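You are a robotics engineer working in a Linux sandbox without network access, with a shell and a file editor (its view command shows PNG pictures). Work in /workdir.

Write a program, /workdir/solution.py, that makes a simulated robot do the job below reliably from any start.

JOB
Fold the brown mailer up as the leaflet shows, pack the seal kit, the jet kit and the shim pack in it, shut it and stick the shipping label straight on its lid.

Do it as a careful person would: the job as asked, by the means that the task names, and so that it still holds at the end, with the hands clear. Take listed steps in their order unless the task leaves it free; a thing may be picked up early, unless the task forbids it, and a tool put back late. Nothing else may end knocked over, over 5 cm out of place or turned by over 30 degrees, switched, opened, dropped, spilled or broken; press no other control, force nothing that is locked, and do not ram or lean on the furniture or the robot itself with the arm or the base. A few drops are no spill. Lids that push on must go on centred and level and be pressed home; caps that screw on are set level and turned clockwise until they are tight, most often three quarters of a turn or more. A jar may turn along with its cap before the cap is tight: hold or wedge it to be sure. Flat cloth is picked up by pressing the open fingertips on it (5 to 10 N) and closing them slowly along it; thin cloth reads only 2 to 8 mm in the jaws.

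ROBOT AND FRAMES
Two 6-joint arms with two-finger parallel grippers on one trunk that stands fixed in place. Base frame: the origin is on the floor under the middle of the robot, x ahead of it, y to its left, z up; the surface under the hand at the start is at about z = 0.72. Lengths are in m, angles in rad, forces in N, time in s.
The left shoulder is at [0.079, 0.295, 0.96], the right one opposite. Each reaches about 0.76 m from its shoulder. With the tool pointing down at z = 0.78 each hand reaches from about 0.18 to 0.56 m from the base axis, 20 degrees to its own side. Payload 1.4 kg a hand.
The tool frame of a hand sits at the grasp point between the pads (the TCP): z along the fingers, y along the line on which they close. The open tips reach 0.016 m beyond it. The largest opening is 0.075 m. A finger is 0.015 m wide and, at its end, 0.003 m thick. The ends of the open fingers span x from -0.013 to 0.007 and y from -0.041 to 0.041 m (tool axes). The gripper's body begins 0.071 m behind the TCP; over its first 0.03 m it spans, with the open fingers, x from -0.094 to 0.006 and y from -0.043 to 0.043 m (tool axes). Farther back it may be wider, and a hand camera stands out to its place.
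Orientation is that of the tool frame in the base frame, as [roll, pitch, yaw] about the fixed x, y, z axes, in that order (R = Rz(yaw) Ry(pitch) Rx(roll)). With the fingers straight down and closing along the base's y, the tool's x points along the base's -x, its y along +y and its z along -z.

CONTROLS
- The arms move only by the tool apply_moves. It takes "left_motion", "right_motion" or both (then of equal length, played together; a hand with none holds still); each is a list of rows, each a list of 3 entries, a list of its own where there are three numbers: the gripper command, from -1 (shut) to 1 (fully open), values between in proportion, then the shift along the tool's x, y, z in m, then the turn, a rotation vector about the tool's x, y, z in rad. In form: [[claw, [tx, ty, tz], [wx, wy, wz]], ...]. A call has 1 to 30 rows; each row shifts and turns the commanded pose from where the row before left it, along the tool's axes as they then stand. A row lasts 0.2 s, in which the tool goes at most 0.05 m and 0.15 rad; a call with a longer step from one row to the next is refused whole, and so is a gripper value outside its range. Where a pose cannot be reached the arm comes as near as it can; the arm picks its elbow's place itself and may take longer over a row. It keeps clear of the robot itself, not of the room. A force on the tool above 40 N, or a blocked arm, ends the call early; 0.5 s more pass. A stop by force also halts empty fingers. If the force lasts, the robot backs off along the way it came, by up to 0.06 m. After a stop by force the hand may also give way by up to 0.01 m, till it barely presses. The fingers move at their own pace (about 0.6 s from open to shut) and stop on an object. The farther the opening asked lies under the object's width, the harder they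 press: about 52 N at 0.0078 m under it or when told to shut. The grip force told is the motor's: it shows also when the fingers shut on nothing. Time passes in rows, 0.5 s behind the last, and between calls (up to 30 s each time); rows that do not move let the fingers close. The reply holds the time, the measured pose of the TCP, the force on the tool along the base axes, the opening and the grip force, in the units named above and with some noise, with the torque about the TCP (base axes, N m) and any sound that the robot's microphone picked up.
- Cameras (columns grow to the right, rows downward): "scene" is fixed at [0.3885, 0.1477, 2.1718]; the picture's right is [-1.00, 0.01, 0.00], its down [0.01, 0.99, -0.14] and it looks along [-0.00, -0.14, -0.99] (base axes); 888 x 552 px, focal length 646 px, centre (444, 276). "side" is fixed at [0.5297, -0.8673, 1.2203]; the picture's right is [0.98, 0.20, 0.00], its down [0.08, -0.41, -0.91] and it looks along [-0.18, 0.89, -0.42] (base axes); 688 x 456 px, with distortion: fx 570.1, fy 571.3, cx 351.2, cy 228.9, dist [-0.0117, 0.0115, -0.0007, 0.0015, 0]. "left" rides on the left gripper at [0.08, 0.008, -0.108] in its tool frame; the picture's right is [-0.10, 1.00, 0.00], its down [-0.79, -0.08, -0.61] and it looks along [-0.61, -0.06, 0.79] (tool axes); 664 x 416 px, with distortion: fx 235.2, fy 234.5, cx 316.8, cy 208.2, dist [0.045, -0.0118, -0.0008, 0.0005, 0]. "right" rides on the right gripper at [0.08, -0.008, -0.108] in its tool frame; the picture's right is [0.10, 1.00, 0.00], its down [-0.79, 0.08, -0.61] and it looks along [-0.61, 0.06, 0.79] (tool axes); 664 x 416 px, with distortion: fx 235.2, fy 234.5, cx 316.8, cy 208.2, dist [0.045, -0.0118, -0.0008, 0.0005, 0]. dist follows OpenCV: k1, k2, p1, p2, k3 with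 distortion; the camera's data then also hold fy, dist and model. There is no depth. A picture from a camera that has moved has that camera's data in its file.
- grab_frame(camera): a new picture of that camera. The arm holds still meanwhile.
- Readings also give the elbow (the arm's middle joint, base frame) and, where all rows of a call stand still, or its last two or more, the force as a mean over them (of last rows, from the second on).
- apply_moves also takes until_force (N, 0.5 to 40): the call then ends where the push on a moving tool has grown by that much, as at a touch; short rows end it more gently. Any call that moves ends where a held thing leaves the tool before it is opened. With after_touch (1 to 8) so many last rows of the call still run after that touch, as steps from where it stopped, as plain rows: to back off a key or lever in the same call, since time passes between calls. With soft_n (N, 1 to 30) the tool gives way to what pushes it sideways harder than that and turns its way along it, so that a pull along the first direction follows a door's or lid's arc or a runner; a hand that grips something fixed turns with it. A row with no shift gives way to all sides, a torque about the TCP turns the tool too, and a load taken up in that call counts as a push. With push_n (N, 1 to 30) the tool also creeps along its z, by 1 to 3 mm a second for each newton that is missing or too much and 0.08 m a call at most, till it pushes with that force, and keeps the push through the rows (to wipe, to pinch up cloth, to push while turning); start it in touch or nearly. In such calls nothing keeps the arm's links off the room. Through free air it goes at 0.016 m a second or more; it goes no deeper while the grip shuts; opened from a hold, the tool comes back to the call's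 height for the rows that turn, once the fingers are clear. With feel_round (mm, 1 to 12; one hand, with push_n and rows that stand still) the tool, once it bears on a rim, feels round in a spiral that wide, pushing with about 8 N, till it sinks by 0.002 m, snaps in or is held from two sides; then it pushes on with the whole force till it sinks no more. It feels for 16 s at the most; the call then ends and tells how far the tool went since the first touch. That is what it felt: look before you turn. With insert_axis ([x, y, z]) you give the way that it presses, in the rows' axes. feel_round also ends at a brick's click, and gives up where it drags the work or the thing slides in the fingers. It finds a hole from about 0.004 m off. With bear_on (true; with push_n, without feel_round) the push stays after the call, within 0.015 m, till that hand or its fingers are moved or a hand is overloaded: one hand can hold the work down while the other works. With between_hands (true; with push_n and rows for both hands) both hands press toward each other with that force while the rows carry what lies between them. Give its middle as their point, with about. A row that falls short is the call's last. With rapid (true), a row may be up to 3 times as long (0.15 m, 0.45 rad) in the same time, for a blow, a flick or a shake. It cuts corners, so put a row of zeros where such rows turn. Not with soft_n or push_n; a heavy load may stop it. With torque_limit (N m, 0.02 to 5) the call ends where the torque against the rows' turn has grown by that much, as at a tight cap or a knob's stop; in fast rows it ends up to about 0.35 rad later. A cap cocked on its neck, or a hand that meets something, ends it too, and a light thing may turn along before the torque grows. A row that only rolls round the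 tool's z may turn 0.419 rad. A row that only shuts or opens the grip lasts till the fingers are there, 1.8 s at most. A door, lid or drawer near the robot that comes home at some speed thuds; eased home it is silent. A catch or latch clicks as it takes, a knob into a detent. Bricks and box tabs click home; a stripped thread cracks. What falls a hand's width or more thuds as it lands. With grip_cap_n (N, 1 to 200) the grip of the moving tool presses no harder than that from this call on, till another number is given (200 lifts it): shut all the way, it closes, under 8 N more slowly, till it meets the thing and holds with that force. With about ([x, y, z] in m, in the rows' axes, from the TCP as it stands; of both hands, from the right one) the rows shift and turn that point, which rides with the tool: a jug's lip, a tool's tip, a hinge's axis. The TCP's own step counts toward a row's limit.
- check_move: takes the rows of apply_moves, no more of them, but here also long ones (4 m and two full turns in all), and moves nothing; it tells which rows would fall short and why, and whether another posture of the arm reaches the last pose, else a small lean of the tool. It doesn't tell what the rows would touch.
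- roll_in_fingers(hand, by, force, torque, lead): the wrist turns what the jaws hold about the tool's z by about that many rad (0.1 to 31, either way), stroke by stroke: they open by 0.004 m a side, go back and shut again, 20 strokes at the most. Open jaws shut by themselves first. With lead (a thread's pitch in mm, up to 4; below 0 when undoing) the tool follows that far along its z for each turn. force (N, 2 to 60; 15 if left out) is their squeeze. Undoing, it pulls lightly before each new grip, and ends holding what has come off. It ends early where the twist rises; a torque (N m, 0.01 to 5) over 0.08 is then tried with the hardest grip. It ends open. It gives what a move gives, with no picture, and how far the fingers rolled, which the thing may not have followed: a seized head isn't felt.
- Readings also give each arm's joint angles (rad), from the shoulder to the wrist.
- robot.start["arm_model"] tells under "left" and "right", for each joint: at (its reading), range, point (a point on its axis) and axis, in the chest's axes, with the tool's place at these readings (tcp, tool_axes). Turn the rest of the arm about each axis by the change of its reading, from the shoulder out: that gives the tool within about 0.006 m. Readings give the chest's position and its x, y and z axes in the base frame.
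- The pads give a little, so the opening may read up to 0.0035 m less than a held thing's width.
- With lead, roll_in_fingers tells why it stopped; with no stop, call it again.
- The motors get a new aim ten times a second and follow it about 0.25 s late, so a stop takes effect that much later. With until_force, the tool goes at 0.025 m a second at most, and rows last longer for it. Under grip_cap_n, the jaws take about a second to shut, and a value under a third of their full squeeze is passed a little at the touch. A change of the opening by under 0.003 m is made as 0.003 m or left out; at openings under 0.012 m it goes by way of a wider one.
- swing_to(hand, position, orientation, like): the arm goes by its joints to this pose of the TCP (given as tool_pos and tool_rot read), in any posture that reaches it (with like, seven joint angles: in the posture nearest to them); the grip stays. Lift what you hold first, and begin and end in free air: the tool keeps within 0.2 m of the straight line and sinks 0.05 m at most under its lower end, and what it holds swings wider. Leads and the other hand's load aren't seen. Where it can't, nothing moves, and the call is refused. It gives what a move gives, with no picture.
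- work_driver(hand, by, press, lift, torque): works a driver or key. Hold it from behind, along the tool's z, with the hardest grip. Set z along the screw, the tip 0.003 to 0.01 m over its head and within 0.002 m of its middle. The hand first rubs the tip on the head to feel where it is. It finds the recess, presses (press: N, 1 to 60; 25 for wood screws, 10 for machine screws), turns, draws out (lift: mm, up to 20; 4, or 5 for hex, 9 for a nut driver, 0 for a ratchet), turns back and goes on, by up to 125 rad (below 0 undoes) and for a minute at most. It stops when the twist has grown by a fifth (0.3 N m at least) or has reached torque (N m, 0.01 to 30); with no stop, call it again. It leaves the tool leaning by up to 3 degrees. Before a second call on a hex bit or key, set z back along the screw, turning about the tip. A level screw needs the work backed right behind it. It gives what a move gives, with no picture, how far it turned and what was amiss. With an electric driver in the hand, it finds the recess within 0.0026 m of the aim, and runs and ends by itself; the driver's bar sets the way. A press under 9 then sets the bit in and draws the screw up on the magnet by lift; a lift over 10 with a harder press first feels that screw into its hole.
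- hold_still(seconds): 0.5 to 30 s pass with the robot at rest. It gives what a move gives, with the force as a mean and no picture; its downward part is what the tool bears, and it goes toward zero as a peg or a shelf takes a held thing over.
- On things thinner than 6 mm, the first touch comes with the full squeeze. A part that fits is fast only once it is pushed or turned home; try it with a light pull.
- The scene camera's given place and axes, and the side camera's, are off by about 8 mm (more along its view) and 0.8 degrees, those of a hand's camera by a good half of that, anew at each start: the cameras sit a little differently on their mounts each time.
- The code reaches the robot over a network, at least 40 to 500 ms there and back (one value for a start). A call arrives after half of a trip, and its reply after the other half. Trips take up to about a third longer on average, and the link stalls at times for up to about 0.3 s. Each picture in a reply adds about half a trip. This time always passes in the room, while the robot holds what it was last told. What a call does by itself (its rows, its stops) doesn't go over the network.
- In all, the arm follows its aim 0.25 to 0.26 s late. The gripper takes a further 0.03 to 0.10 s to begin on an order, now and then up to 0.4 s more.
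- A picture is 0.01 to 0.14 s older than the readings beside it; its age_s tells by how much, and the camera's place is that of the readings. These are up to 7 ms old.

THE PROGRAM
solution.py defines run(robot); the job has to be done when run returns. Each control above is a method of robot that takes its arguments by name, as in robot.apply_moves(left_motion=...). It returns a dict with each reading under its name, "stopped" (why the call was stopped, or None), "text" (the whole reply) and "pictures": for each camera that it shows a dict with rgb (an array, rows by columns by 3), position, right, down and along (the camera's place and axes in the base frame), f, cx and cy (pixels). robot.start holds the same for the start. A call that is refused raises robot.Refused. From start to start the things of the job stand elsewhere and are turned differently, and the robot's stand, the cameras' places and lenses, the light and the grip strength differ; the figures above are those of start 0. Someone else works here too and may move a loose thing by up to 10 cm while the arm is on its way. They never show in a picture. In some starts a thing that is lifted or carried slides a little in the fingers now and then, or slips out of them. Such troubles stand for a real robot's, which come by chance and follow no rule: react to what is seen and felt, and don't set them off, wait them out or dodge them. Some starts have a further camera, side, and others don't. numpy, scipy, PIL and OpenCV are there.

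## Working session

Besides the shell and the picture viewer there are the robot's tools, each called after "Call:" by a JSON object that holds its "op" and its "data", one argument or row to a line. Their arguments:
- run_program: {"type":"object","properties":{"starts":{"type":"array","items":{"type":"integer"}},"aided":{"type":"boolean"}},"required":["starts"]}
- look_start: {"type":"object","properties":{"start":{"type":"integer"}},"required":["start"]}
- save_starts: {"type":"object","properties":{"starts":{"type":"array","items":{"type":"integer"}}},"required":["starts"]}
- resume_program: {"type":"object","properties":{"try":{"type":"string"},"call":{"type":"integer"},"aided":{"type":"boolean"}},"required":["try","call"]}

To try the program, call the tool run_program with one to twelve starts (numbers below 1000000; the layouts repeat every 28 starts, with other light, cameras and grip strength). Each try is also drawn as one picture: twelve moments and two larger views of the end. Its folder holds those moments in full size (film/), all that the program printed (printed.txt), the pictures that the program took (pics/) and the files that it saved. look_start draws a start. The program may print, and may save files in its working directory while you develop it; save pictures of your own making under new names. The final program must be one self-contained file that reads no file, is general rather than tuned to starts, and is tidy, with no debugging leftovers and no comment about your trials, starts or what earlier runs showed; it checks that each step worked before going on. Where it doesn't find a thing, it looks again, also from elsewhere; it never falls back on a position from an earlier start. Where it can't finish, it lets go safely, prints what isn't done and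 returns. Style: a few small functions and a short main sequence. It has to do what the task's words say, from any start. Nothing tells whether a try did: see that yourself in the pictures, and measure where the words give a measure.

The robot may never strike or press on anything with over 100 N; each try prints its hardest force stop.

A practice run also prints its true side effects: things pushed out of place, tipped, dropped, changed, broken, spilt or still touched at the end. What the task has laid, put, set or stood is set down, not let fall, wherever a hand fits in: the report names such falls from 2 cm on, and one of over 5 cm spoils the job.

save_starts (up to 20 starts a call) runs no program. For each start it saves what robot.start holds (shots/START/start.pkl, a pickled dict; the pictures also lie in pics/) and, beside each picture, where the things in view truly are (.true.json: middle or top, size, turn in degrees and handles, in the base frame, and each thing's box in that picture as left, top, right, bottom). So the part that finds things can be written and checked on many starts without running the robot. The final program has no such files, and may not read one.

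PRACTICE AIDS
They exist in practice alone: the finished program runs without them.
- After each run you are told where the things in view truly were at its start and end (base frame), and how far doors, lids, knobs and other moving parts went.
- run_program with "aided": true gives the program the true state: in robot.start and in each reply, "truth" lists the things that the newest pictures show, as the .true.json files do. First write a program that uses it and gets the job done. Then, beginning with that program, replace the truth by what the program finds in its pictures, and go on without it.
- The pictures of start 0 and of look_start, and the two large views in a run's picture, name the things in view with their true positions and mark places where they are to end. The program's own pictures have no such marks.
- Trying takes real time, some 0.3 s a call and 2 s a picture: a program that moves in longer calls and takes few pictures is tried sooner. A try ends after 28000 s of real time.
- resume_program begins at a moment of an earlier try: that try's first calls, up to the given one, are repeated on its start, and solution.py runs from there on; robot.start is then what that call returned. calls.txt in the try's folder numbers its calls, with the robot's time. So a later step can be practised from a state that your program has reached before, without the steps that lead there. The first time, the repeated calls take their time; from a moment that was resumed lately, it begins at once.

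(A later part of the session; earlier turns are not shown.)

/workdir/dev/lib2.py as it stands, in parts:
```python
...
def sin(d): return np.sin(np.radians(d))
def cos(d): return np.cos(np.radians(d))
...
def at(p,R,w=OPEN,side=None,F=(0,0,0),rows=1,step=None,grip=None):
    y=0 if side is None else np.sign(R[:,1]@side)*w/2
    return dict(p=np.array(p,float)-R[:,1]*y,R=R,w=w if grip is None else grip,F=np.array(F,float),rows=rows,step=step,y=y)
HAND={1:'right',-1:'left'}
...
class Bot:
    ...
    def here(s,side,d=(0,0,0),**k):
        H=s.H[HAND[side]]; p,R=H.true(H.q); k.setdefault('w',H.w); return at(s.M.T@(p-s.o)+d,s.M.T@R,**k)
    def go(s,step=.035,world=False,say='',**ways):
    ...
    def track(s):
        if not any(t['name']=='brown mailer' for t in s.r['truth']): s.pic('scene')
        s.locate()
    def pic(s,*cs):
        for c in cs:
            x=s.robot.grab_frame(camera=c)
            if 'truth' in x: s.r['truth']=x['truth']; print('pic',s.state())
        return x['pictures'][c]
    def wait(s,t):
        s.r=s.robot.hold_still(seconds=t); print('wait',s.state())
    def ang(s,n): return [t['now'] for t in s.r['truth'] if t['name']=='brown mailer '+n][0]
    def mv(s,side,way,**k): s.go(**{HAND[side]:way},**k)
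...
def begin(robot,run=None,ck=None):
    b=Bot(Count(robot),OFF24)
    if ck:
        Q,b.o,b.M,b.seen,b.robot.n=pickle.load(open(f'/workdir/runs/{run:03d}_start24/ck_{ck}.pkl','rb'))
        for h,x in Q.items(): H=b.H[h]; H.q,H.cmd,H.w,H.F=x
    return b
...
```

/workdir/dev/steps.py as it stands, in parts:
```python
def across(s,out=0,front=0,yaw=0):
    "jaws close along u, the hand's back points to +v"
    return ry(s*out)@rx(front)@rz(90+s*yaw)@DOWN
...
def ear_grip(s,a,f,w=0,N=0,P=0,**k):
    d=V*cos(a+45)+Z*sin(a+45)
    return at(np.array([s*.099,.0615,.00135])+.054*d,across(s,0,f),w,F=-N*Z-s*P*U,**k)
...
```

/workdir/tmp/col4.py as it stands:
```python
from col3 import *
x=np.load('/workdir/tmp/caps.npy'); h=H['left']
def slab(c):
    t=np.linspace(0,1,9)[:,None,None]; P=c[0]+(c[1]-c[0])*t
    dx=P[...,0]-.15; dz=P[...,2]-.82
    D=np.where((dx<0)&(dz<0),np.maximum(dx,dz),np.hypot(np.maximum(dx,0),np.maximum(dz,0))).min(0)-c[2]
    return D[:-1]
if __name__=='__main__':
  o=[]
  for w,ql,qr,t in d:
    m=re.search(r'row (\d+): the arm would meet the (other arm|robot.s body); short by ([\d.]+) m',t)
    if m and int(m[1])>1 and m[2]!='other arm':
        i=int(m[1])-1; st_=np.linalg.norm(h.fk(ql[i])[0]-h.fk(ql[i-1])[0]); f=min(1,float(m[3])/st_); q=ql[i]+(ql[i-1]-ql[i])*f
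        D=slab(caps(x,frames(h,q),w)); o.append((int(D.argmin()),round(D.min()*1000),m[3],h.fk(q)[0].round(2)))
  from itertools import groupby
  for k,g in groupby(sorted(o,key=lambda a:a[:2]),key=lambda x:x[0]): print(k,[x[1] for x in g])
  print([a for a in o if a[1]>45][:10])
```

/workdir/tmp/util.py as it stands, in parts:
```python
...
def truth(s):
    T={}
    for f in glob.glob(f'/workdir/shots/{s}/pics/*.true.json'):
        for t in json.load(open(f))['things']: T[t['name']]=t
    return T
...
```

View /workdir/tmp/a.png

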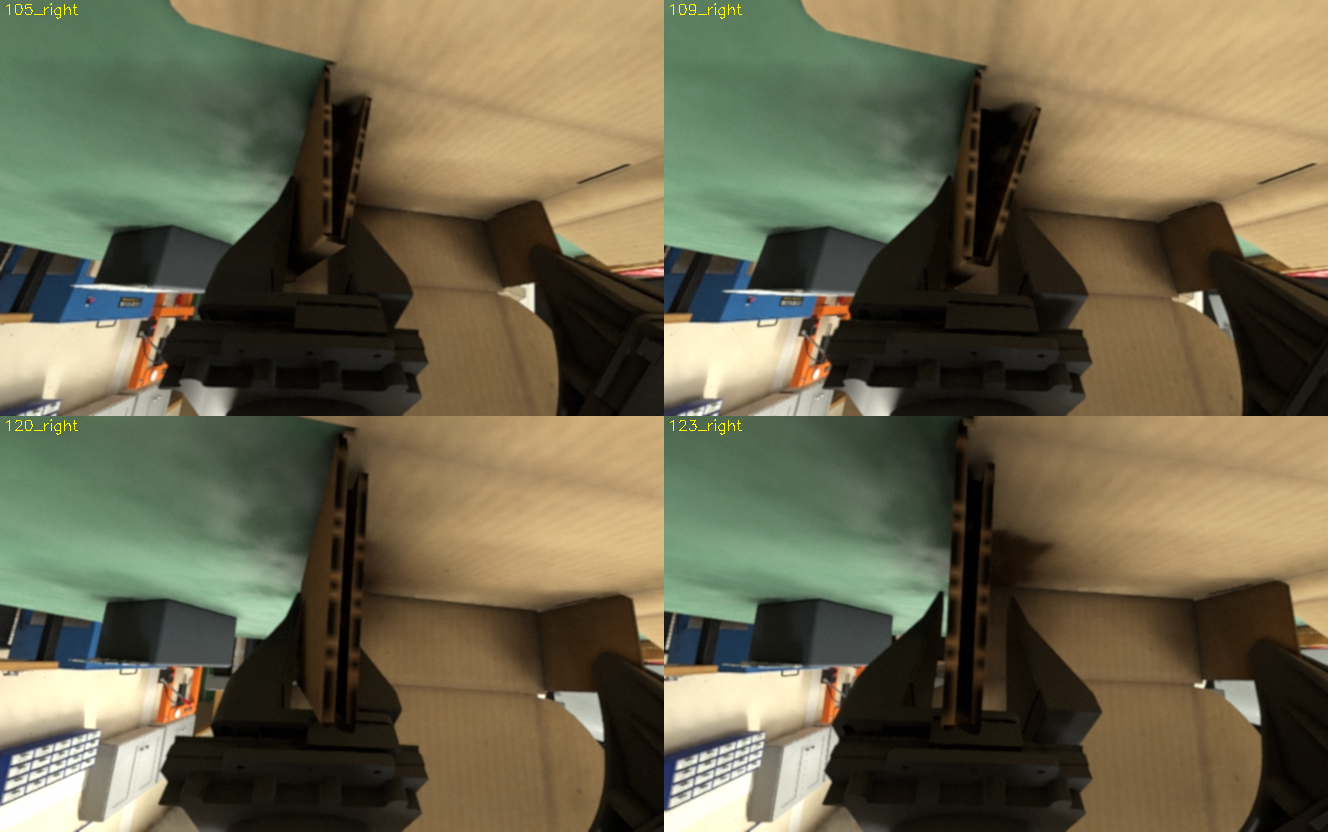

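```bash
cd /workdir; python3 - <<'E'
import sys,glob,json; sys.path.insert(0,'tmp')
from util import *
import cv2
print(open('tmp/util.py').read()[:1500])
f=sorted(glob.glob('runs/*/pics/*_right.png')+glob.glob('runs/*/pics/*_left.png'))
print(len(f)); print(open(f[-1][:-4]+'.json').read()[:600])
a=cv2.imread('runs/034_start24/film.png')[600:,640:]
b=cv2.imread('runs/037_start24/pics/123_right.png')
c=cv2.imread('runs/037_start24/pics/109_right.png')
d=cv2.imread('runs/034_start24/pics/103_right.png')
g=lambda x:(255*(x/255.)**.5).astype('uint8')
cv2.imwrite('tmp/a.png',np.hstack([cv2.resize(g(d[80:240,330:450]),None,fx=4,fy=4,interpolation=cv2.INTER_CUBIC),cv2.resize(g(b[0:160,270:390]),None,fx=4,fy=4,interpolation=cv2.INTER_CUBIC),cv2.resize(g(c[50:210,290:410]),None,fx=4,fy=4,interpolation=cv2.INTER_CUBIC)]))
E
```

```text
import cv2, numpy as np, json, glob, pickle
def truth(s):
    T={}
    for f in glob.glob(f'/workdir/shots/{s}/pics/*.true.json'):
        for t in json.load(open(f))['things']: T[t['name']]=t
    return T
def start(s): return pickle.load(open(f'/workdir/shots/{s}/start.pkl','rb'))
def project(p,P):
    P=np.asarray(P,float); d=P-np.asarray(p['position'])
    z=d@np.asarray(p['along']); x=d@np.asarray(p['right'])/z; y=d@np.asarray(p['down'])/z
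    if 'dist' in p:
        k1,k2,p1,p2,k3=p['dist']; r=x*x+y*y; g=1+k1*r+k2*r*r+k3*r**3
        x,y=x*g+2*p1*x*y+p2*(r+2*x*x), y*g+p1*(r+2*y*y)+2*p2*x*y
    return np.stack([p['cx']+p['f']*x,p['cy']+p.get('fy',p['f'])*y],-1)
def ortho(p,o,ex,ey,us,vs):
    U,V=np.meshgrid(us,vs)
    P=np.asarray(o)+U[...,None]*np.asarray(ex)+V[...,None]*np.asarray(ey)
    m=project(p,P).astype(np.float32)
    return cv2.remap(p['rgb'],m[...,0],m[...,1],cv2.INTER_CUBIC)

124
{"position": [0.2456, -0.0966, 0.7793], "right": [-0.019, 0.9996, -0.022], "down": [0.134, 0.0244, 0.9907], "along": [0.9908, 0.0159, -0.1345], "f": 235.2, "cx": 316.8, "cy": 208.2, "fy": 234.5, "dist": [0.045, -0.0118, -0.0008, 0.0005, 0], "model": "radial", "age_s": 0.029}
```

View /workdir/tmp/a.png

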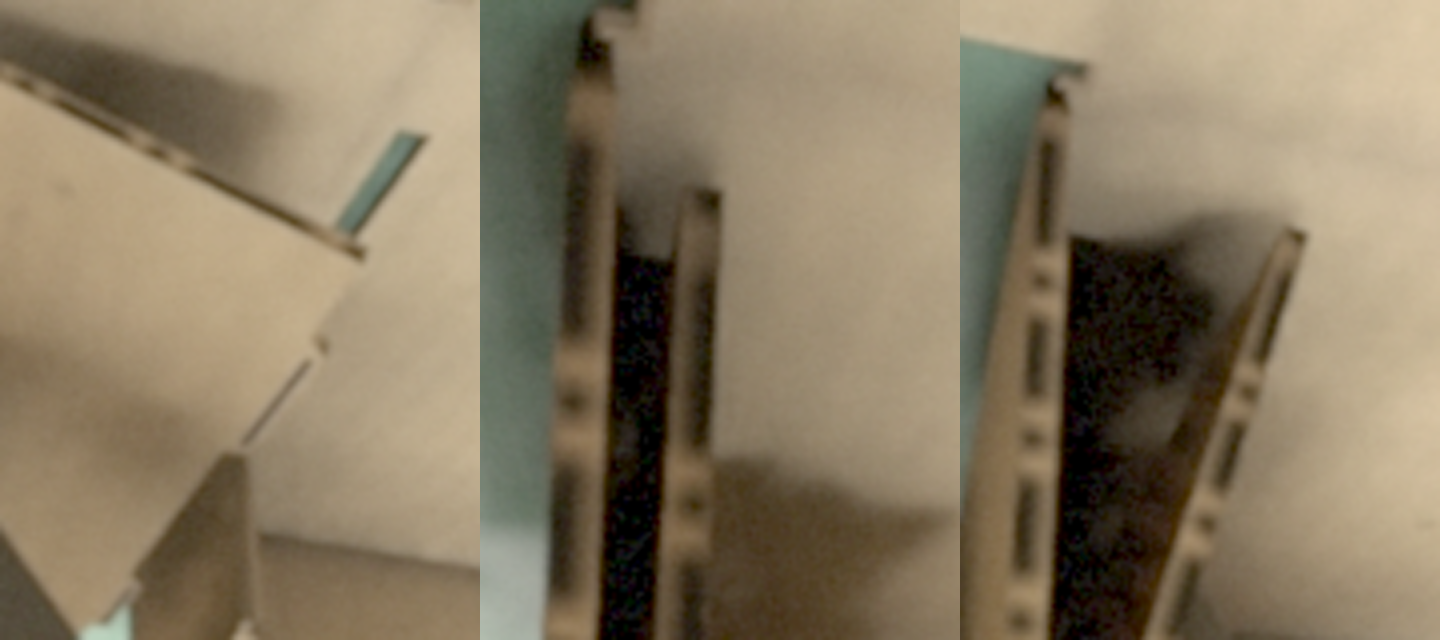

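```bash
cd /workdir; tail -3 runs/037_start24/calls.txt
dev/mk <<'E'
def run(robot):
    b=begin(robot,37,'h'); s=1; R=lambda f:across(1,0,f)
    b.mv(s,[at((s*.1005,.015,.03),R(43),.05,rows=4)],say='up'); b.pic('right')
    b.mv(s,[at((s*.1005,.0,.11),R(43),.06,rows=4)],say='up'); b.wait(2); b.pic('right'); print(b.r['text']); print(list(b.r))
    b.mv(-1,[b.here(-1,w=.04,rows=4)],say='open');b.mv(-1,[b.here(-1,(0,-.02,.07))],say='up'); b.wait(2); b.pic('right','left','side')
E
```

```text
96 122.5 s check_move
97 124.1 s apply_moves
98 124.3 s grab_frame

mock time 15 calls 4
```

Call:
{"op": "resume_program", "data": {
  "try": "037_start24",
  "call": 92,
  "aided": true
}}

```text
start 24: the program ran to its end; ended at 133 s after 15 calls; force stops 0; side effects: none; picture: runs/038_start24/film.png
truly, at the start (base frame, m): brown mailer middle [0.377, -0.019, 0.721], turned -99.0 degrees; seal kit middle [0.435, 0.419, 0.74], turned -98.0 degrees; brown mailer inside top [0.381, -0.02, 0.723], turned -99.0 degrees; jet kit middle [0.593, 0.397, 0.74], turned -98.0 degrees; shim pack middle [0.514, 0.408, 0.74], turned -98.0 degrees; shipping label middle [0.529, -0.328, 0.795], turned -68.0 degrees; label feeder middle [0.564, -0.314, 0.757], turned -68.0 degrees; brown mailer right inner wall middle [0.344, -0.233, 0.721], turned to 0.0 degrees (shut 90.0, open 0.0); brown mailer right wall top middle [0.35, -0.195, 0.721], turned to 0.0 degrees (shut 90.0, open 0.0); brown mailer right outer wall middle [0.356, -0.157, 0.721], turned to 0.0 degrees (shut 90.0, open 0.0); brown mailer right back ear middle [0.452, -0.16, 0.721], turned to 0.0 degrees (shut 90.0, open 0.0); brown mailer right lid wing middle [0.55, -0.166, 0.721], turned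 to 0.0 degrees (shut 90.0, open 0.0); brown mailer right front ear middle [0.263, -0.131, 0.721], turned to -0.0 degrees (shut 90.0, open 0.0); parts order board middle [0.512, 0.398, 0.734], turned 172.0 degrees; brown mailer left inner wall middle [0.41, 0.194, 0.721], turned to 0.0 degrees (shut 90.0, open 0.0)
truly, at the end (base frame, m): brown mailer middle [0.377, -0.008, 0.722], turned -101.0 degrees; seal kit middle [0.435, 0.419, 0.74], turned -98.0 degrees; brown mailer inside top [0.381, -0.009, 0.723], turned -101.0 degrees; jet kit middle [0.593, 0.397, 0.74], turned -98.0 degrees; shim pack middle [0.514, 0.408, 0.74], turned -98.0 degrees; shipping label middle [0.529, -0.328, 0.795], turned -68.0 degrees; brown mailer right inner wall middle [0.356, -0.123, 0.8], turned to 59.6 degrees (shut 90.0, open 0.0); brown mailer right wall top middle [0.35, -0.154, 0.78], turned to 41.4 degrees (shut 90.0, open 0.0); brown mailer right outer wall middle [0.354, -0.132, 0.749], turned to 51.0 degrees (shut 90.0, open 0.0); brown mailer right back ear middle [0.425, -0.121, 0.765], turned to 86.0 degrees (shut 90.0, open 0.0); brown mailer left back ear middle [0.464, 0.085, 0.764], turned to 74.8 degrees (shut 90.0, open 0.0); brown mailer left outer wall middle [0.403, 0.128, 0.721], turned to -0.0 degrees (shut 90.0, open 0.0); brown mailer left wall top middle [0.41, 0.166, 0.722], turned to 2.0 degrees (shut 90.0, open 0.0); brown mailer left front ear middle [0.307, 0.135, 0.722], turned to 0.4 degrees (shut 90.0, open 0.0); brown mailer left inner wall middle [0.416, 0.199, 0.74], turned to 30.4 degrees (shut 90.0, open 0.0); brown mailer right lid wing middle [0.511, -0.154, 0.811], turned to -0.2 degrees (shut 90.0, open 0.0)
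truly, parts that move: brown mailer right inner wall turns from 90 (shut) to 0 (open) degrees: 0 at the start, 0 to 110.4 on the way, 59.6 at the end; brown mailer right wall top turns from 90 (shut) to 0 (open) degrees: 0 at the start, -0.3 to 97.4 on the way, 41.4 at the end; brown mailer right outer wall turns from 90 (shut) to 0 (open) degrees: 0 at the start, 0 to 90.4 on the way, 51 at the end; brown mailer right back ear turns from 90 (shut) to 0 (open) degrees: 0 at the start, 0 to 90.9 on the way, 86 at the end; brown mailer right lid wing turns from 90 (shut) to 0 (open) degrees: 0 at the start, -0.2 to 0.1 on the way, -0.2 at the end; brown mailer right front ear turns from 90 (shut) to 0 (open) degrees: -0 at the start, -0 to -0 on the way, 0 at the end; brown mailer left inner wall turns from 90 (shut) to 0 (open) degrees: 0 at the start, 0 to 30.5 on the way, 30.4 at the end; brown mailer left back ear turns from 90 (shut) to 0 (open) degrees: 91 at the start, 74.8 to 98.8 on the way, 74.8 at the end
up r 102,14,29 e 1,-1,-1 F -3,2,-4 w50 M-1,-0,1/-3/0
pic M-1,-0,1/-3/0
up r 104,-0,108 e 3,-0,-2 F 3,-2,-1 w60 M-1,-0,1/-3/0
wait M-1,-0,1/-3/0
pic M-1,-0,1/-3/0
time_s: 126.9
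left_tool_pos: [0.4045, 0.0812, 0.7763]
left_tool_rot: [3.054, 0.895, 2.871]
left_force: [-0.6, 1.0, 6.5]
left_mean force: [-0.18, -0.38, 6.22]
left_moment: [0.08, 0.17, 0.01]
left_grip_width: 0.002
left_gripper_force: 51.3
left_joint angles: [0.703, 0.515, 0.0, 2.398, -0.593, 1.988, 0.29]
left_elbow: [0.174, 0.2029, 1.1899]
right_tool_pos: [0.3551, -0.1009, 0.8442]
right_tool_rot: [3.125, 0.748, 3.075]
right_force: [-0.3, 0.4, -1.1]
right_mean force: [0.59, -0.37, -0.74]
right_moment: [-0.01, -0.01, -0.01]
right_grip_width: 0.06
right_gripper_force: 0.0
right_joint angles: [0.756, 0.155, 0.0, 2.356, 0.051, 2.079, 0.661]
right_elbow: [0.1039, -0.2578, 1.2212]
chest position: [-0.0001, 0.0, 0.9601]
chest axes: [[1.0, 0.0, 0.0001], [0.0, 1.0, 0.0], [-0.0001, 0.0, 1.0]]
['stopped', 'text', 'time_s', 'left_tool_pos', 'left_tool_rot', 'left_force', 'left_mean force', 'left_moment', 'left_grip_width', 'left_gripper_force', 'left_joint angles', 'left_elbow', 'right_tool_pos', 'right_tool_rot', 'right_force', 'right_mean force', 'right_moment', 'right_grip_width', 'right_gripper_force', 'right_joint angles', 'right_elbow', 'chest position', 'chest axes', 'truth', 'pictures']
open l -100,22,37 e -1,-2,-3 F 1,3,-2 w40 M-2,-2,2/-4/0 riw=60 lbe=75 rwt=41 row=51 rbe=86 B=43
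up l -100,6,110 e -1,2,0 F 0,0,-4 w40 M-2,-2,2/-4/0
wait M-2,-2,2/-4/0
pic M-2,-2,2/-4/0
pic M-2,-2,2/-4/0
pic M-2,-2,2/-4/0
```

```bash
cd /workdir
dev/mk <<'E'
def run(robot):
    b=begin(robot,37,'h'); s=1; R=lambda f:across(1,0,f)
    def P(t):
        if 'watch' in b.r: return
        try:
            a,c,d=[b.ang('right '+n) for n in('outer wall','wall top','inner wall')]
            u=103.5+70.8*cos(a)+6.7*cos(a+c)+72.5*cos(a+c+d); z=1.35+70.8*sin(a)+6.7*sin(a+c)+72.5*sin(a+c+d)
            print('   ',t,a,c,d,f'tab u={u:.1f} z={z:.1f}')
        except IndexError: print('   ',t,'unseen')
    P('start')
    A=lambda w,N,**k:at((s*.1005,.015,.012),R(43),w,F=N*(-Z+.35*V),**k)
    b.mv(s,[A(.014,10,rows=3)],say='p'); P(20)
    b.mv(s,[A(.014,20,rows=3)],say='p'); P(30)
    b.mv(s,[A(0,20,rows=8)],say='c',grip_cap_n=6); P('cap6')
    b.mv(s,[A(0,20,rows=6)],say='c',grip_cap_n=20); P('cap20')
    b.mv(s,[A(.016,20,rows=6)],say='o',grip_cap_n=200); P('open')
    b.mv(s,[A(.016,0,rows=3),at((s*.1005,.015,.03),R(43),.05),at((s*.1005,.0,.10),R(36),.05)],say='up'); P('up'); b.track()
    B=lambda z,N,**k:at((s*.0985,0,z),R(30),0,F=-N*Z,**k)
    b.mv(s,[B(.10,0,rows=4),B(.078,0,step=.008),B(.074,4,rows=3)],say='tip'); P(4); b.pic('right')
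    for N in(10,17,25): b.mv(s,[B(.074,N),B(.074,N,rows=2)],say='tip'); P(N)
    b.pic('right')
    b.mv(s,[B(.074,0),B(.1,0)],say='up'); P('up')
    b.mv(-1,[b.here(-1,w=.04,rows=4)],say='open'); b.wait(1); P('released'); b.pic('right')
E
```

```text
mock time 26 calls 12
```

Call:
{"op": "resume_program", "data": {
  "try": "037_start24",
  "call": 92,
  "aided": true
}}

```text
start 24: the program crashed; ended at 138 s after 20 calls; force stops 0; side effects: post box left back ear is still touched; post box right roll is still touched; picture: runs/039_start24/film.png
truly, at the start (base frame, m): brown mailer middle [0.377, -0.019, 0.721], turned -99.0 degrees; seal kit middle [0.435, 0.419, 0.74], turned -98.0 degrees; brown mailer inside top [0.381, -0.02, 0.723], turned -99.0 degrees; jet kit middle [0.593, 0.397, 0.74], turned -98.0 degrees; shim pack middle [0.514, 0.408, 0.74], turned -98.0 degrees; shipping label middle [0.529, -0.328, 0.795], turned -68.0 degrees; label feeder middle [0.564, -0.314, 0.757], turned -68.0 degrees; brown mailer right inner wall middle [0.344, -0.233, 0.721], turned to 0.0 degrees (shut 90.0, open 0.0); brown mailer right wall top middle [0.35, -0.195, 0.721], turned to 0.0 degrees (shut 90.0, open 0.0); brown mailer right outer wall middle [0.356, -0.157, 0.721], turned to 0.0 degrees (shut 90.0, open 0.0); brown mailer right back ear middle [0.452, -0.16, 0.721], turned to 0.0 degrees (shut 90.0, open 0.0); brown mailer right lid wing middle [0.55, -0.166, 0.721], turned to 0.0 degrees (shut 90.0, open 0.0); brown mailer right front ear middle [0.263, -0.131, 0.721], turned to -0.0 degrees (shut 90.0, open 0.0); parts order board middle [0.512, 0.398, 0.734], turned 172.0 degrees; brown mailer left inner wall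 middle [0.41, 0.194, 0.721], turned to 0.0 degrees (shut 90.0, open 0.0)
truly, at the end (base frame, m): brown mailer middle [0.379, -0.009, 0.721], turned -100.0 degrees; seal kit middle [0.435, 0.419, 0.74], turned -98.0 degrees; brown mailer inside top [0.383, -0.009, 0.723], turned -100.0 degrees; jet kit middle [0.593, 0.397, 0.74], turned -98.0 degrees; shim pack middle [0.514, 0.408, 0.74], turned -98.0 degrees; shipping label middle [0.529, -0.328, 0.795], turned -68.0 degrees; brown mailer right wall top middle [0.361, -0.107, 0.794], turned to 69.7 degrees (shut 90.0, open 0.0); brown mailer left back ear middle [0.429, 0.083, 0.755], turned to 92.5 degrees (shut 90.0, open 0.0); brown mailer right inner wall middle [0.362, -0.103, 0.76], turned to 109.0 degrees (shut 90.0, open 0.0); brown mailer right outer wall middle [0.361, -0.11, 0.757], turned to 89.9 degrees (shut 90.0, open 0.0); brown mailer left outer wall middle [0.404, 0.128, 0.722], turned to 0.1 degrees (shut 90.0, open 0.0); brown mailer right lid wing middle [0.416, -0.136, 0.853], turned to -0.2 degrees (shut 90.0, open 0.0); brown mailer left lid wing middle [0.458, 0.098, 0.853], turned to 0.0 degrees (shut 90.0, open 0.0); brown mailer left wall top middle [0.411, 0.166, 0.722], turned to 2.0 degrees (shut 90.0, open 0.0); brown mailer back wall middle [0.439, -0.019, 0.757], turned to 91.1 degrees (shut 90.0, open 0.0); brown mailer left inner wall middle [0.417, 0.199, 0.741], turned to 30.5 degrees (shut 90.0, open 0.0)
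truly, parts that move: brown mailer right inner wall turns from 90 (shut) to 0 (open) degrees: 0 at the start, 0 to 110.1 on the way, 109 at the end; brown mailer right wall top turns from 90 (shut) to 0 (open) degrees: 0 at the start, 0 to 69.8 on the way, 69.7 at the end; brown mailer right outer wall turns from 90 (shut) to 0 (open) degrees: 0 at the start, 0 to 90.4 on the way, 89.9 at the end; brown mailer right back ear turns from 90 (shut) to 0 (open) degrees: 0 at the start, 0 to 0 on the way, 0 at the end; brown mailer right lid wing turns from 90 (shut) to 0 (open) degrees: 0 at the start, -0.2 to 0 on the way, -0.2 at the end; brown mailer right front ear turns from 90 (shut) to 0 (open) degrees: -0 at the start, -0 to -0 on the way, -0 at the end; brown mailer left inner wall turns from 90 (shut) to 0 (open) degrees: 0 at the start, 0 to 30.5 on the way, 30.5 at the end; brown mailer left back ear turns from 90 (shut) to 0 (open) degrees: 92.7 at the start, 92.5 to 92.7 on the way, 92.5 at the end
    start 90.0 69.4 109.3 tab u=95.6 z=2.0
p r 103,16,20 e 2,1,8 F 4,-7,17 w14 M-2,-1,1/-3/0
    20 90.0 69.5 109.2 tab u=95.6 z=2.0
p r 103,14,17 e 3,-1,5 F 4,-7,27 w14 M-2,-1,1/-3/0 riw=109
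    30 90.0 69.7 109.0 tab u=95.6 z=2.0
c r 104,14,18 e 4,-1,6 F 3,-8,27 w11 M-2,-1,1/-3/0
    cap6 90.4 68.8 109.9 tab u=95.6 z=2.0
c r 104,14,18 e 4,-1,6 F 5,-8,28 w11 M-2,-0,1/-3/0
    cap20 90.4 68.7 110.1 tab u=95.7 z=2.0
o r 102,15,17 e 2,-0,5 F 2,-7,26 w16 M-2,-0,1/-3/0
    open 89.9 69.8 109.0 tab u=95.7 z=2.0
up r 102,-1,98 e 2,-1,-2 F -3,2,-3 w50 M-1,-0,1/-3/0
    up 89.9 69.3 109.4 tab u=95.6 z=2.1
tip r 99,-3,78 e 1,-3,4 F -0,0,8 w0 M0,0,1/0/0
    4 89.9 69.4 109.3 tab u=95.6 z=2.0
pic M0,0,1/0/0
tip r 99,-3,77 e 1,-3,3 F -1,-0,11 w0 M0,0,1/0/0
    10 89.9 69.5 109.1 tab u=95.5 z=2.0
tip r 100,-5,75 e 1,-5,1 F 0,-1,17 w0 M0,0,1/0/0
    17 89.9 69.7 109.0 tab u=95.6 z=2.0
Traceback (most recent call last):
  File "solution.py", line 244, in run
    for N in(10,17,25): b.mv(s,[B(.074,N),B(.074,N,rows=2)],say='tip'); P(N)
                        ~~~~^^^^^^^^^^^^^^^^^^^^^^^^^^^^^^^^^^^^^^^^^^
  File "solution.py", line 133, in mv
    def mv(s,side,way,**k): s.go(**{HAND[side]:way},**k)
                            ~~~~^^^^^^^^^^^^^^^^^^^^^^^^
  File "solution.py", line 94, in go
    if 'short' in t: raise RuntimeError(say+t)
                     ^^^^^^^^^^^^^^^^^^^^^^^^^
RuntimeError: tipright hand would fall short: row 1 (row 1: the arm would meet the robot's body; short by 0.026 m and 0.087 rad; no clear posture reaches the last pose from here; it does with the tool turned by [-0.175, 0.192, -0.07] rad about the base axes)
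```

```bash
cd /workdir
cat >> dev/steps.py <<'E'
def tab(b,s,t=''):
    if 'watch' in b.r: return
    try:
        a,c,d=[b.ang(HAND[s]+' '+n) for n in('outer wall','wall top','inner wall')]
        u=103.5+70.8*cos(a)+6.7*cos(a+c)+72.5*cos(a+c+d); z=1.35+70.8*sin(a)+6.7*sin(a+c)+72.5*sin(a+c+d)
        print('   ',t,a,c,d,f'tab u={u:.1f} z={z:.1f}',[t['now'] for t in b.r['truth'] if t['name'][13:] in('back wall','front wall')])
    except IndexError: print('   ',t,'unseen')
E
dev/mk <<'E'
def run(robot):
    b=begin(robot,37,'h'); s=1; R=lambda f:across(1,0,f)
    A=lambda w,N,**k:at((s*.1005,.015,.012),R(43),w,F=N*(-Z+.35*V),**k)
    b.mv(s,[A(.014,5,rows=3)],say='p'); tab(b,s)
    b.mv(-1,[b.here(-1,w=.04,rows=4)],say='open'); tab(b,s)
    b.mv(s,[A(.014,17,rows=3)],say='p'); tab(b,s)
    b.mv(s,[A(0,17,rows=6)],say='c',grip_cap_n=20); tab(b,s)
    b.mv(s,[A(.016,17,rows=6)],say='o',grip_cap_n=200); tab(b,s)
    b.mv(s,[A(.016,0,rows=3),at((s*.1005,.015,.03),R(43),.05),at((s*.1005,.0,.10),R(36),.05)],say='up'); tab(b,s); b.wait(2); b.pic('right','side'); tab(b,s)
E
```

```text
mock time 15 calls 6
```

Call:
{"op": "resume_program", "data": {
  "try": "037_start24",
  "call": 92,
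  "aided": true
}}

```text
start 24: the program ran to its end; ended at 135 s after 15 calls; force stops 0; side effects: none; picture: runs/040_start24/film.png
truly, at the start (base frame, m): brown mailer middle [0.377, -0.019, 0.721], turned -99.0 degrees; seal kit middle [0.435, 0.419, 0.74], turned -98.0 degrees; brown mailer inside top [0.381, -0.02, 0.723], turned -99.0 degrees; jet kit middle [0.593, 0.397, 0.74], turned -98.0 degrees; shim pack middle [0.514, 0.408, 0.74], turned -98.0 degrees; shipping label middle [0.529, -0.328, 0.795], turned -68.0 degrees; label feeder middle [0.564, -0.314, 0.757], turned -68.0 degrees; brown mailer right inner wall middle [0.344, -0.233, 0.721], turned to 0.0 degrees (shut 90.0, open 0.0); brown mailer right wall top middle [0.35, -0.195, 0.721], turned to 0.0 degrees (shut 90.0, open 0.0); brown mailer right outer wall middle [0.356, -0.157, 0.721], turned to 0.0 degrees (shut 90.0, open 0.0); brown mailer right back ear middle [0.452, -0.16, 0.721], turned to 0.0 degrees (shut 90.0, open 0.0); brown mailer right lid wing middle [0.55, -0.166, 0.721], turned to 0.0 degrees (shut 90.0, open 0.0); brown mailer right front ear middle [0.263, -0.131, 0.721], turned to -0.0 degrees (shut 90.0, open 0.0); parts order board middle [0.512, 0.398, 0.734], turned 172.0 degrees; brown mailer left inner wall middle [0.41, 0.194, 0.721], turned to 0.0 degrees (shut 90.0, open 0.0)
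truly, at the end (base frame, m): brown mailer middle [0.378, -0.007, 0.721], turned -99.0 degrees; seal kit middle [0.435, 0.419, 0.74], turned -98.0 degrees; brown mailer inside top [0.382, -0.008, 0.723], turned -99.0 degrees; jet kit middle [0.593, 0.397, 0.74], turned -98.0 degrees; shim pack middle [0.514, 0.408, 0.74], turned -98.0 degrees; shipping label middle [0.529, -0.328, 0.795], turned -68.0 degrees; brown mailer left back ear middle [0.435, 0.092, 0.759], turned to 74.8 degrees (shut 90.0, open 0.0); brown mailer right wall top middle [0.362, -0.106, 0.794], turned to 70.1 degrees (shut 90.0, open 0.0); brown mailer left outer wall middle [0.401, 0.13, 0.722], turned to 0.3 degrees (shut 90.0, open 0.0); brown mailer right inner wall middle [0.363, -0.101, 0.76], turned to 105.9 degrees (shut 90.0, open 0.0); brown mailer right outer wall middle [0.361, -0.109, 0.757], turned to 89.6 degrees (shut 90.0, open 0.0); brown mailer right back ear middle [0.4, -0.112, 0.759], turned to 89.5 degrees (shut 90.0, open 0.0); brown mailer right lid wing middle [0.437, -0.137, 0.852], turned to -0.2 degrees (shut 90.0, open 0.0); brown mailer left wall top middle [0.408, 0.168, 0.722], turned to 1.8 degrees (shut 90.0, open 0.0); brown mailer left lid wing middle [0.476, 0.097, 0.852], turned to 0.0 degrees (shut 90.0, open 0.0); brown mailer back wall middle [0.443, -0.018, 0.757], turned to 82.8 degrees (shut 90.0, open 0.0)
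truly, parts that move: brown mailer right inner wall turns from 90 (shut) to 0 (open) degrees: 0 at the start, 0 to 109.3 on the way, 105.9 at the end; brown mailer right wall top turns from 90 (shut) to 0 (open) degrees: 0 at the start, 0 to 70.6 on the way, 70.1 at the end; brown mailer right outer wall turns from 90 (shut) to 0 (open) degrees: 0 at the start, 0 to 90.5 on the way, 89.6 at the end; brown mailer right back ear turns from 90 (shut) to 0 (open) degrees: 0 at the start, 0 to 89.5 on the way, 89.5 at the end; brown mailer right lid wing turns from 90 (shut) to 0 (open) degrees: 0 at the start, -0.2 to 0 on the way, -0.2 at the end; brown mailer right front ear turns from 90 (shut) to 0 (open) degrees: -0 at the start, -0 to -0 on the way, -0 at the end; brown mailer left inner wall turns from 90 (shut) to 0 (open) degrees: 0 at the start, 0 to 30.5 on the way, 30.1 at the end; brown mailer left back ear turns from 90 (shut) to 0 (open) degrees: 92.7 at the start, 74.8 to 92.7 on the way, 74.8 at the end
p r 103,15,20 e 2,0,8 F 2,-5,15 w14 M-2,-0,1/-3/0
     90.0 69.5 109.3 tab u=95.7 z=2.0 [91.1]
open l -101,21,36 e -2,-3,-4 F -2,-0,-0 w40 M-2,-0,1/-3/0 riw=108 lbe=75 rwt=67 B=83
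     89.9 67.4 108.1 tab u=91.6 z=2.5 [82.7]
p r 102,15,18 e 2,0,6 F 2,-9,24 w14 M-2,-0,1/-3/0 riw=106 rwt=70
     90.0 69.8 105.9 tab u=91.8 z=2.2 [82.9]
c r 102,15,18 e 2,0,6 F 3,-7,25 w13 M-2,-0,1/-3/0 row=90
     90.5 68.9 107.1 tab u=92.2 z=2.1 [83.0]
o r 101,15,18 e 0,0,6 F 1,-6,23 w16 M-3,-1,1/-3/0
     89.7 70.6 105.5 tab u=92.3 z=2.1 [82.9]
up r 102,-2,98 e 1,-2,-2 F -1,3,-2 w50 M-3,-1,1/-2/0
     89.6 70.1 105.9 tab u=92.1 z=2.2 [82.8]
wait M-3,-1,1/-2/0
pic M-3,-1,1/-2/0
pic M-3,-1,1/-2/0
     89.6 70.1 105.9 tab u=92.1 z=2.2 [82.8]
```

```bash
cd /workdir
dev/mk <<'E'
def run(robot):
    b=begin(robot,37,'h'); s=1; R=lambda f:across(1,0,f)
    A=lambda w,N,z=.012,f=43,v=.015,**k:at((s*.1005,v,z),R(f),w,F=N*(-Z+.35*V),**k)
    b.go(right=[A(.02,0,.02),A(.02,0,.012,30,-.012)],left=[ear_grip(-1,86,48,N=2,rows=3)],say='low'); tab(b,s)
    for c in(5,10,16,25,36,200):
        b.mv(s,[A(0,0,.012,30,-.012,rows=5)],grip_cap_n=c); tab(b,s,c)
    for c in(20,10,5,3):
        b.mv(s,[A(0,0,.012,30,-.012,rows=5)],grip_cap_n=c); tab(b,s,c)
    b.mv(s,[A(.014,0,.012,30,-.012,rows=4)],grip_cap_n=200); tab(b,s,'open'); b.pic('right')
    b.mv(s,[A(.014,0,.02),A(.014,0,.012,step=.004)],say='palm'); tab(b,s)
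    for c in(16,30,200,10):
        b.mv(s,[A(0,0,rows=5)],grip_cap_n=c); tab(b,s,c)
    b.mv(s,[A(.014,0,rows=4)],grip_cap_n=200); tab(b,s,'open'); b.pic('right')
E
```

```text
mock time 34 calls 18
```

Call:
{"op": "resume_program", "data": {
  "try": "037_start24",
  "call": 92,
  "aided": true
}}

```text
start 24: the program ran to its end; ended at 154 s after 38 calls; force stops 0; side effects: post box left back ear is still touched; post box right side is still touched; post box right roll is still touched; picture: runs/041_start24/film.png
truly, at the start (base frame, m): brown mailer middle [0.377, -0.019, 0.721], turned -99.0 degrees; seal kit middle [0.435, 0.419, 0.74], turned -98.0 degrees; brown mailer inside top [0.381, -0.02, 0.723], turned -99.0 degrees; jet kit middle [0.593, 0.397, 0.74], turned -98.0 degrees; shim pack middle [0.514, 0.408, 0.74], turned -98.0 degrees; shipping label middle [0.529, -0.328, 0.795], turned -68.0 degrees; label feeder middle [0.564, -0.314, 0.757], turned -68.0 degrees; brown mailer right inner wall middle [0.344, -0.233, 0.721], turned to 0.0 degrees (shut 90.0, open 0.0); brown mailer right wall top middle [0.35, -0.195, 0.721], turned to 0.0 degrees (shut 90.0, open 0.0); brown mailer right outer wall middle [0.356, -0.157, 0.721], turned to 0.0 degrees (shut 90.0, open 0.0); brown mailer right back ear middle [0.452, -0.16, 0.721], turned to 0.0 degrees (shut 90.0, open 0.0); brown mailer right lid wing middle [0.55, -0.166, 0.721], turned to 0.0 degrees (shut 90.0, open 0.0); brown mailer right front ear middle [0.263, -0.131, 0.721], turned to -0.0 degrees (shut 90.0, open 0.0); parts order board middle [0.512, 0.398, 0.734], turned 172.0 degrees; brown mailer left inner wall middle [0.41, 0.194, 0.721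], turned to 0.0 degrees (shut 90.0, open 0.0)
truly, at the end (base frame, m): brown mailer middle [0.383, -0.01, 0.721], turned -99.0 degrees; seal kit middle [0.435, 0.419, 0.74], turned -98.0 degrees; brown mailer inside top [0.386, -0.01, 0.723], turned -99.0 degrees; jet kit middle [0.593, 0.397, 0.74], turned -98.0 degrees; shim pack middle [0.514, 0.408, 0.74], turned -98.0 degrees; shipping label middle [0.529, -0.328, 0.795], turned -68.0 degrees; brown mailer right inner wall middle [0.368, -0.105, 0.759], turned to 97.9 degrees (shut 90.0, open 0.0); brown mailer right outer wall middle [0.367, -0.112, 0.757], turned to 89.8 degrees (shut 90.0, open 0.0); brown mailer left back ear middle [0.432, 0.083, 0.756], turned to 91.7 degrees (shut 90.0, open 0.0); brown mailer right wall top middle [0.367, -0.109, 0.793], turned to 81.5 degrees (shut 90.0, open 0.0); brown mailer left outer wall middle [0.404, 0.128, 0.722], turned to 0.2 degrees (shut 90.0, open 0.0); brown mailer left lid wing middle [0.464, 0.098, 0.853], turned to 0.0 degrees (shut 90.0, open 0.0); brown mailer left wall top middle [0.409, 0.166, 0.722], turned to 2.0 degrees (shut 90.0, open 0.0); brown mailer back wall middle [0.444, -0.019, 0.757], turned to 88.9 degrees (shut 90.0, open 0.0); brown mailer right lid wing middle [0.428, -0.137, 0.853], turned to -0.2 degrees (shut 90.0, open 0.0); brown mailer right front ear middle [0.269, -0.121, 0.722], turned to 0.0 degrees (shut 90.0, open 0.0)
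truly, parts that move: brown mailer right inner wall turns from 90 (shut) to 0 (open) degrees: 0 at the start, 0 to 109.4 on the way, 97.9 at the end; brown mailer right wall top turns from 90 (shut) to 0 (open) degrees: 0 at the start, 0 to 81.5 on the way, 81.5 at the end; brown mailer right outer wall turns from 90 (shut) to 0 (open) degrees: 0 at the start, 0 to 90.3 on the way, 89.8 at the end; brown mailer right back ear turns from 90 (shut) to 0 (open) degrees: 0 at the start, 0 to 0 on the way, 0 at the end; brown mailer right lid wing turns from 90 (shut) to 0 (open) degrees: 0 at the start, -0.2 to 0 on the way, -0.2 at the end; brown mailer right front ear turns from 90 (shut) to 0 (open) degrees: -0 at the start, -0 to -0 on the way, 0 at the end; brown mailer left inner wall turns from 90 (shut) to 0 (open) degrees: 0 at the start, 0 to 30.5 on the way, 30.5 at the end; brown mailer left back ear turns from 90 (shut) to 0 (open) degrees: 92.7 at the start, 91.7 to 93.4 on the way, 91.7 at the end
low r 101,-14,12 e 0,-2,-0 F -2,1,-2 w20 l -98,28,45 e 1,2,3 F -1,-2,3 w2 M-1,-0,1/-4/0 B=89
     89.9 69.4 109.4 tab u=95.7 z=2.0 [89.0]
    5 89.9 71.1 109.0 tab u=97.3 z=1.8 [89.0]
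    10 90.0 71.1 109.0 tab u=97.3 z=1.8 [88.9]
    16 90.0 71.1 109.0 tab u=97.3 z=1.8 [88.9]
    25 90.0 71.1 109.0 tab u=97.3 z=1.8 [88.9]
    36 90.0 71.1 109.0 tab u=97.3 z=1.8 [88.9]
    200 90.0 71.2 109.0 tab u=97.4 z=1.8 [88.9]
    20 90.0 71.2 109.0 tab u=97.4 z=1.8 [88.9]
    10 89.9 71.2 108.9 tab u=97.3 z=1.8 [88.9]
    5 89.9 71.2 108.9 tab u=97.3 z=1.8 [88.9]
    3 89.9 71.2 108.9 tab u=97.3 z=1.8 [88.9]
    open 89.8 72.4 106.8 tab u=96.1 z=1.7 [88.9]
pic M-0,2,1/-3/0 riw=107 lbe=92 rwt=72
heard: click, click
palm r 102,15,19 e 2,0,7 F 5,-5,11 w14 M-0,3,1/-2/0 riw=99 rwt=80
     89.9 80.4 99.0 tab u=96.1 z=0.8 [88.9]
    16 90.3 81.3 99.0 tab u=97.3 z=0.6 [88.9]
    30 90.3 81.3 99.0 tab u=97.3 z=0.6 [88.9]
    200 90.3 81.4 99.1 tab u=97.5 z=0.6 [88.9]
    10 90.1 81.5 98.9 tab u=97.4 z=0.6 [88.9]
    open 89.8 81.5 97.9 tab u=96.1 z=0.7 [88.9]
pic M-0,4,1/-2/0
```

```bash
cd /workdir
tail -3 runs/041_start24/calls.txt; cat dev/mock.py
```

```text
128 152.2 s check_move
129 153.8 s apply_moves
130 154.0 s grab_frame
"""dry run of solution.py: kinematics and clearances only"""
import sys, runpy, numpy as np, io, contextlib, traceback
sys.path.insert(0,'/workdir/tmp')
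from util import start, truth
from col3 import caps, frames, segd
from col4 import slab
X=np.load('/workdir/tmp/caps.npy')
s=int(sys.argv[1]); g=runpy.run_path('/workdir/solution.py'); warn=[]
def watch(b,plans,say):
    n=len(next(iter(plans.values()))); worst=(999,); ws=(999,)
    for i in range(n):
        c={h:caps(X,frames(H,plans[h][i][1] if h in plans else H.cmd),H.w) for h,H in b.H.items()}
        D=segd(c['left'],c['right']); worst=min(worst,(round(D.min()*1000),i,*map(int,np.unravel_index(D.argmin(),D.shape))))  if D.min()<.009*1+.012 else worst
        for h in plans:
            D=slab(c[h]); ws=min(ws,(round(D.min()*1000),i,int(D.argmin()))) if D.min()<.035 else ws
    if len(worst)>1 or (len(worst)==1 and False): warn.append(f'{say} arm-arm {worst} of {n}')
    if len(ws)>1: warn.append(f'{say} slab {ws} of {n}')
class Mock:
    class Refused(Exception): pass
    def __init__(m):
        m.start=start(s); m.start['truth']=list(truth(s).values()); m.t=0; m.n=0; m.start['watch']=watch
        m.start['truth']=[t for t in m.start['truth'] if 'now' not in t]+[{'name':'brown mailer '+n,'now':45.} for n in ['front wall','back wall','lid','lid tuck']+[a+' '+b for a in('left','right') for b in('back ear','front ear','outer wall','wall top','inner wall','lid wing')]]
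    def rep(m):
        r=dict(m.start); r['stopped']=None; r['text']=''; return r
    def apply_moves(m,**k):
        n=len(k.get('left_motion') or k.get('right_motion')); m.t+=.2*n+.8; m.n+=1
        for h in('left','right'):
            for row in k.get(h+'_motion') or []:
                assert np.linalg.norm(row[1])<=.05 and np.linalg.norm(row[2])<=.15,row
        return m.rep()
    def check_move(m,**k): return m.rep()
    def grab_frame(m,camera): m.t+=1; return m.rep()
    def hold_still(m,seconds): m.t+=seconds; return m.rep()
m=Mock(); buf=io.StringIO()
try:
    with contextlib.redirect_stdout(buf): g['run'](m)
except Exception as e:
    print([l[:20] for l in buf.getvalue().split('\n')[-3:]]); print([f'{f.name}:{f.lineno}' for f in traceback.extract_tb(e.__traceback__)][1:],repr(e))
print('\n'.join(warn)); print('mock time',round(m.t),'calls',m.n)
```

```bash
cd /workdir; cat > tmp/lay.py <<'E'
import sys; sys.path.insert(0,'/workdir/tmp')
from util import *
half=[(0.0105,-.1325),(.100,-.1325),(.134,-.130),(.158,-.116),(.158,-.0645),(.2535,-.056),(.2535,.056),(.158,.0645),(.158,.116),(.134,.13),(.0925,.1345),(.125,.150),(.154,.187),(.154,.223),(.0925,.2435),(.0873,.298),(.069,.316)]
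OUT=np.array(half+[(-u,v) for u,v in half[::-1]])
def place(P,c,yaw):
    a=np.radians(yaw); return np.array(c[:2])+P@np.array([[np.cos(a),np.sin(a)],[-np.sin(a),np.cos(a)]])
def rect(t): 
    a,b=t['size'][:2]; return place(np.array([[a,b],[-a,b],[-a,-b],[a,-b]])/2,t['centre'],t['yaw'])
if __name__=='__main__':
    names=set()
    ims=[]
    for s in range(28):
        T=truth(s); names|=set(T)
        im=np.full((230,300,3),255,np.uint8); px=lambda P:np.stack([150-P[:,1]*220,225-(P[:,0]-.05)*220],1).round().astype(np.int32)
        cv2.fillPoly(im,[px(np.array([[0,.6],[.15,.6],[.15,-.6],[0,-.6]]))],(200,200,200))
        m=T['brown mailer']; cv2.fillPoly(im,[px(place(OUT,m['centre'],m['yaw']))],(120,170,220))
        for n,t in T.items():
            if n.startswith('brown') or 'size' not in t or 'centre' not in t or 'yaw' not in t: continue
            cv2.polylines(im,[px(rect(t))],True,(0,0,0) if 'kit' not in n else (0,0,255),1)
        cv2.polylines(im,[px(place(OUT,(.38,0),-90))],True,(0,160,0),1)
        cv2.putText(im,str(s),(3,18),0,.6,(0,0,0),2); cv2.rectangle(im,(0,0),(299,229),(0,0,0)); ims.append(im)
    print([n for n in names if not n.startswith('brown')])
    ims+=[ims[0]*0]*2
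    cv2.imwrite('/workdir/tmp/a.png',np.vstack([np.hstack(ims[i:i+6]) for i in range(0,30,6)]))
E
python3 tmp/lay.py
```

```text
['jet kit', 'seal kit', 'label feeder', 'shim pack', 'parts order board', 'shipping label']
```

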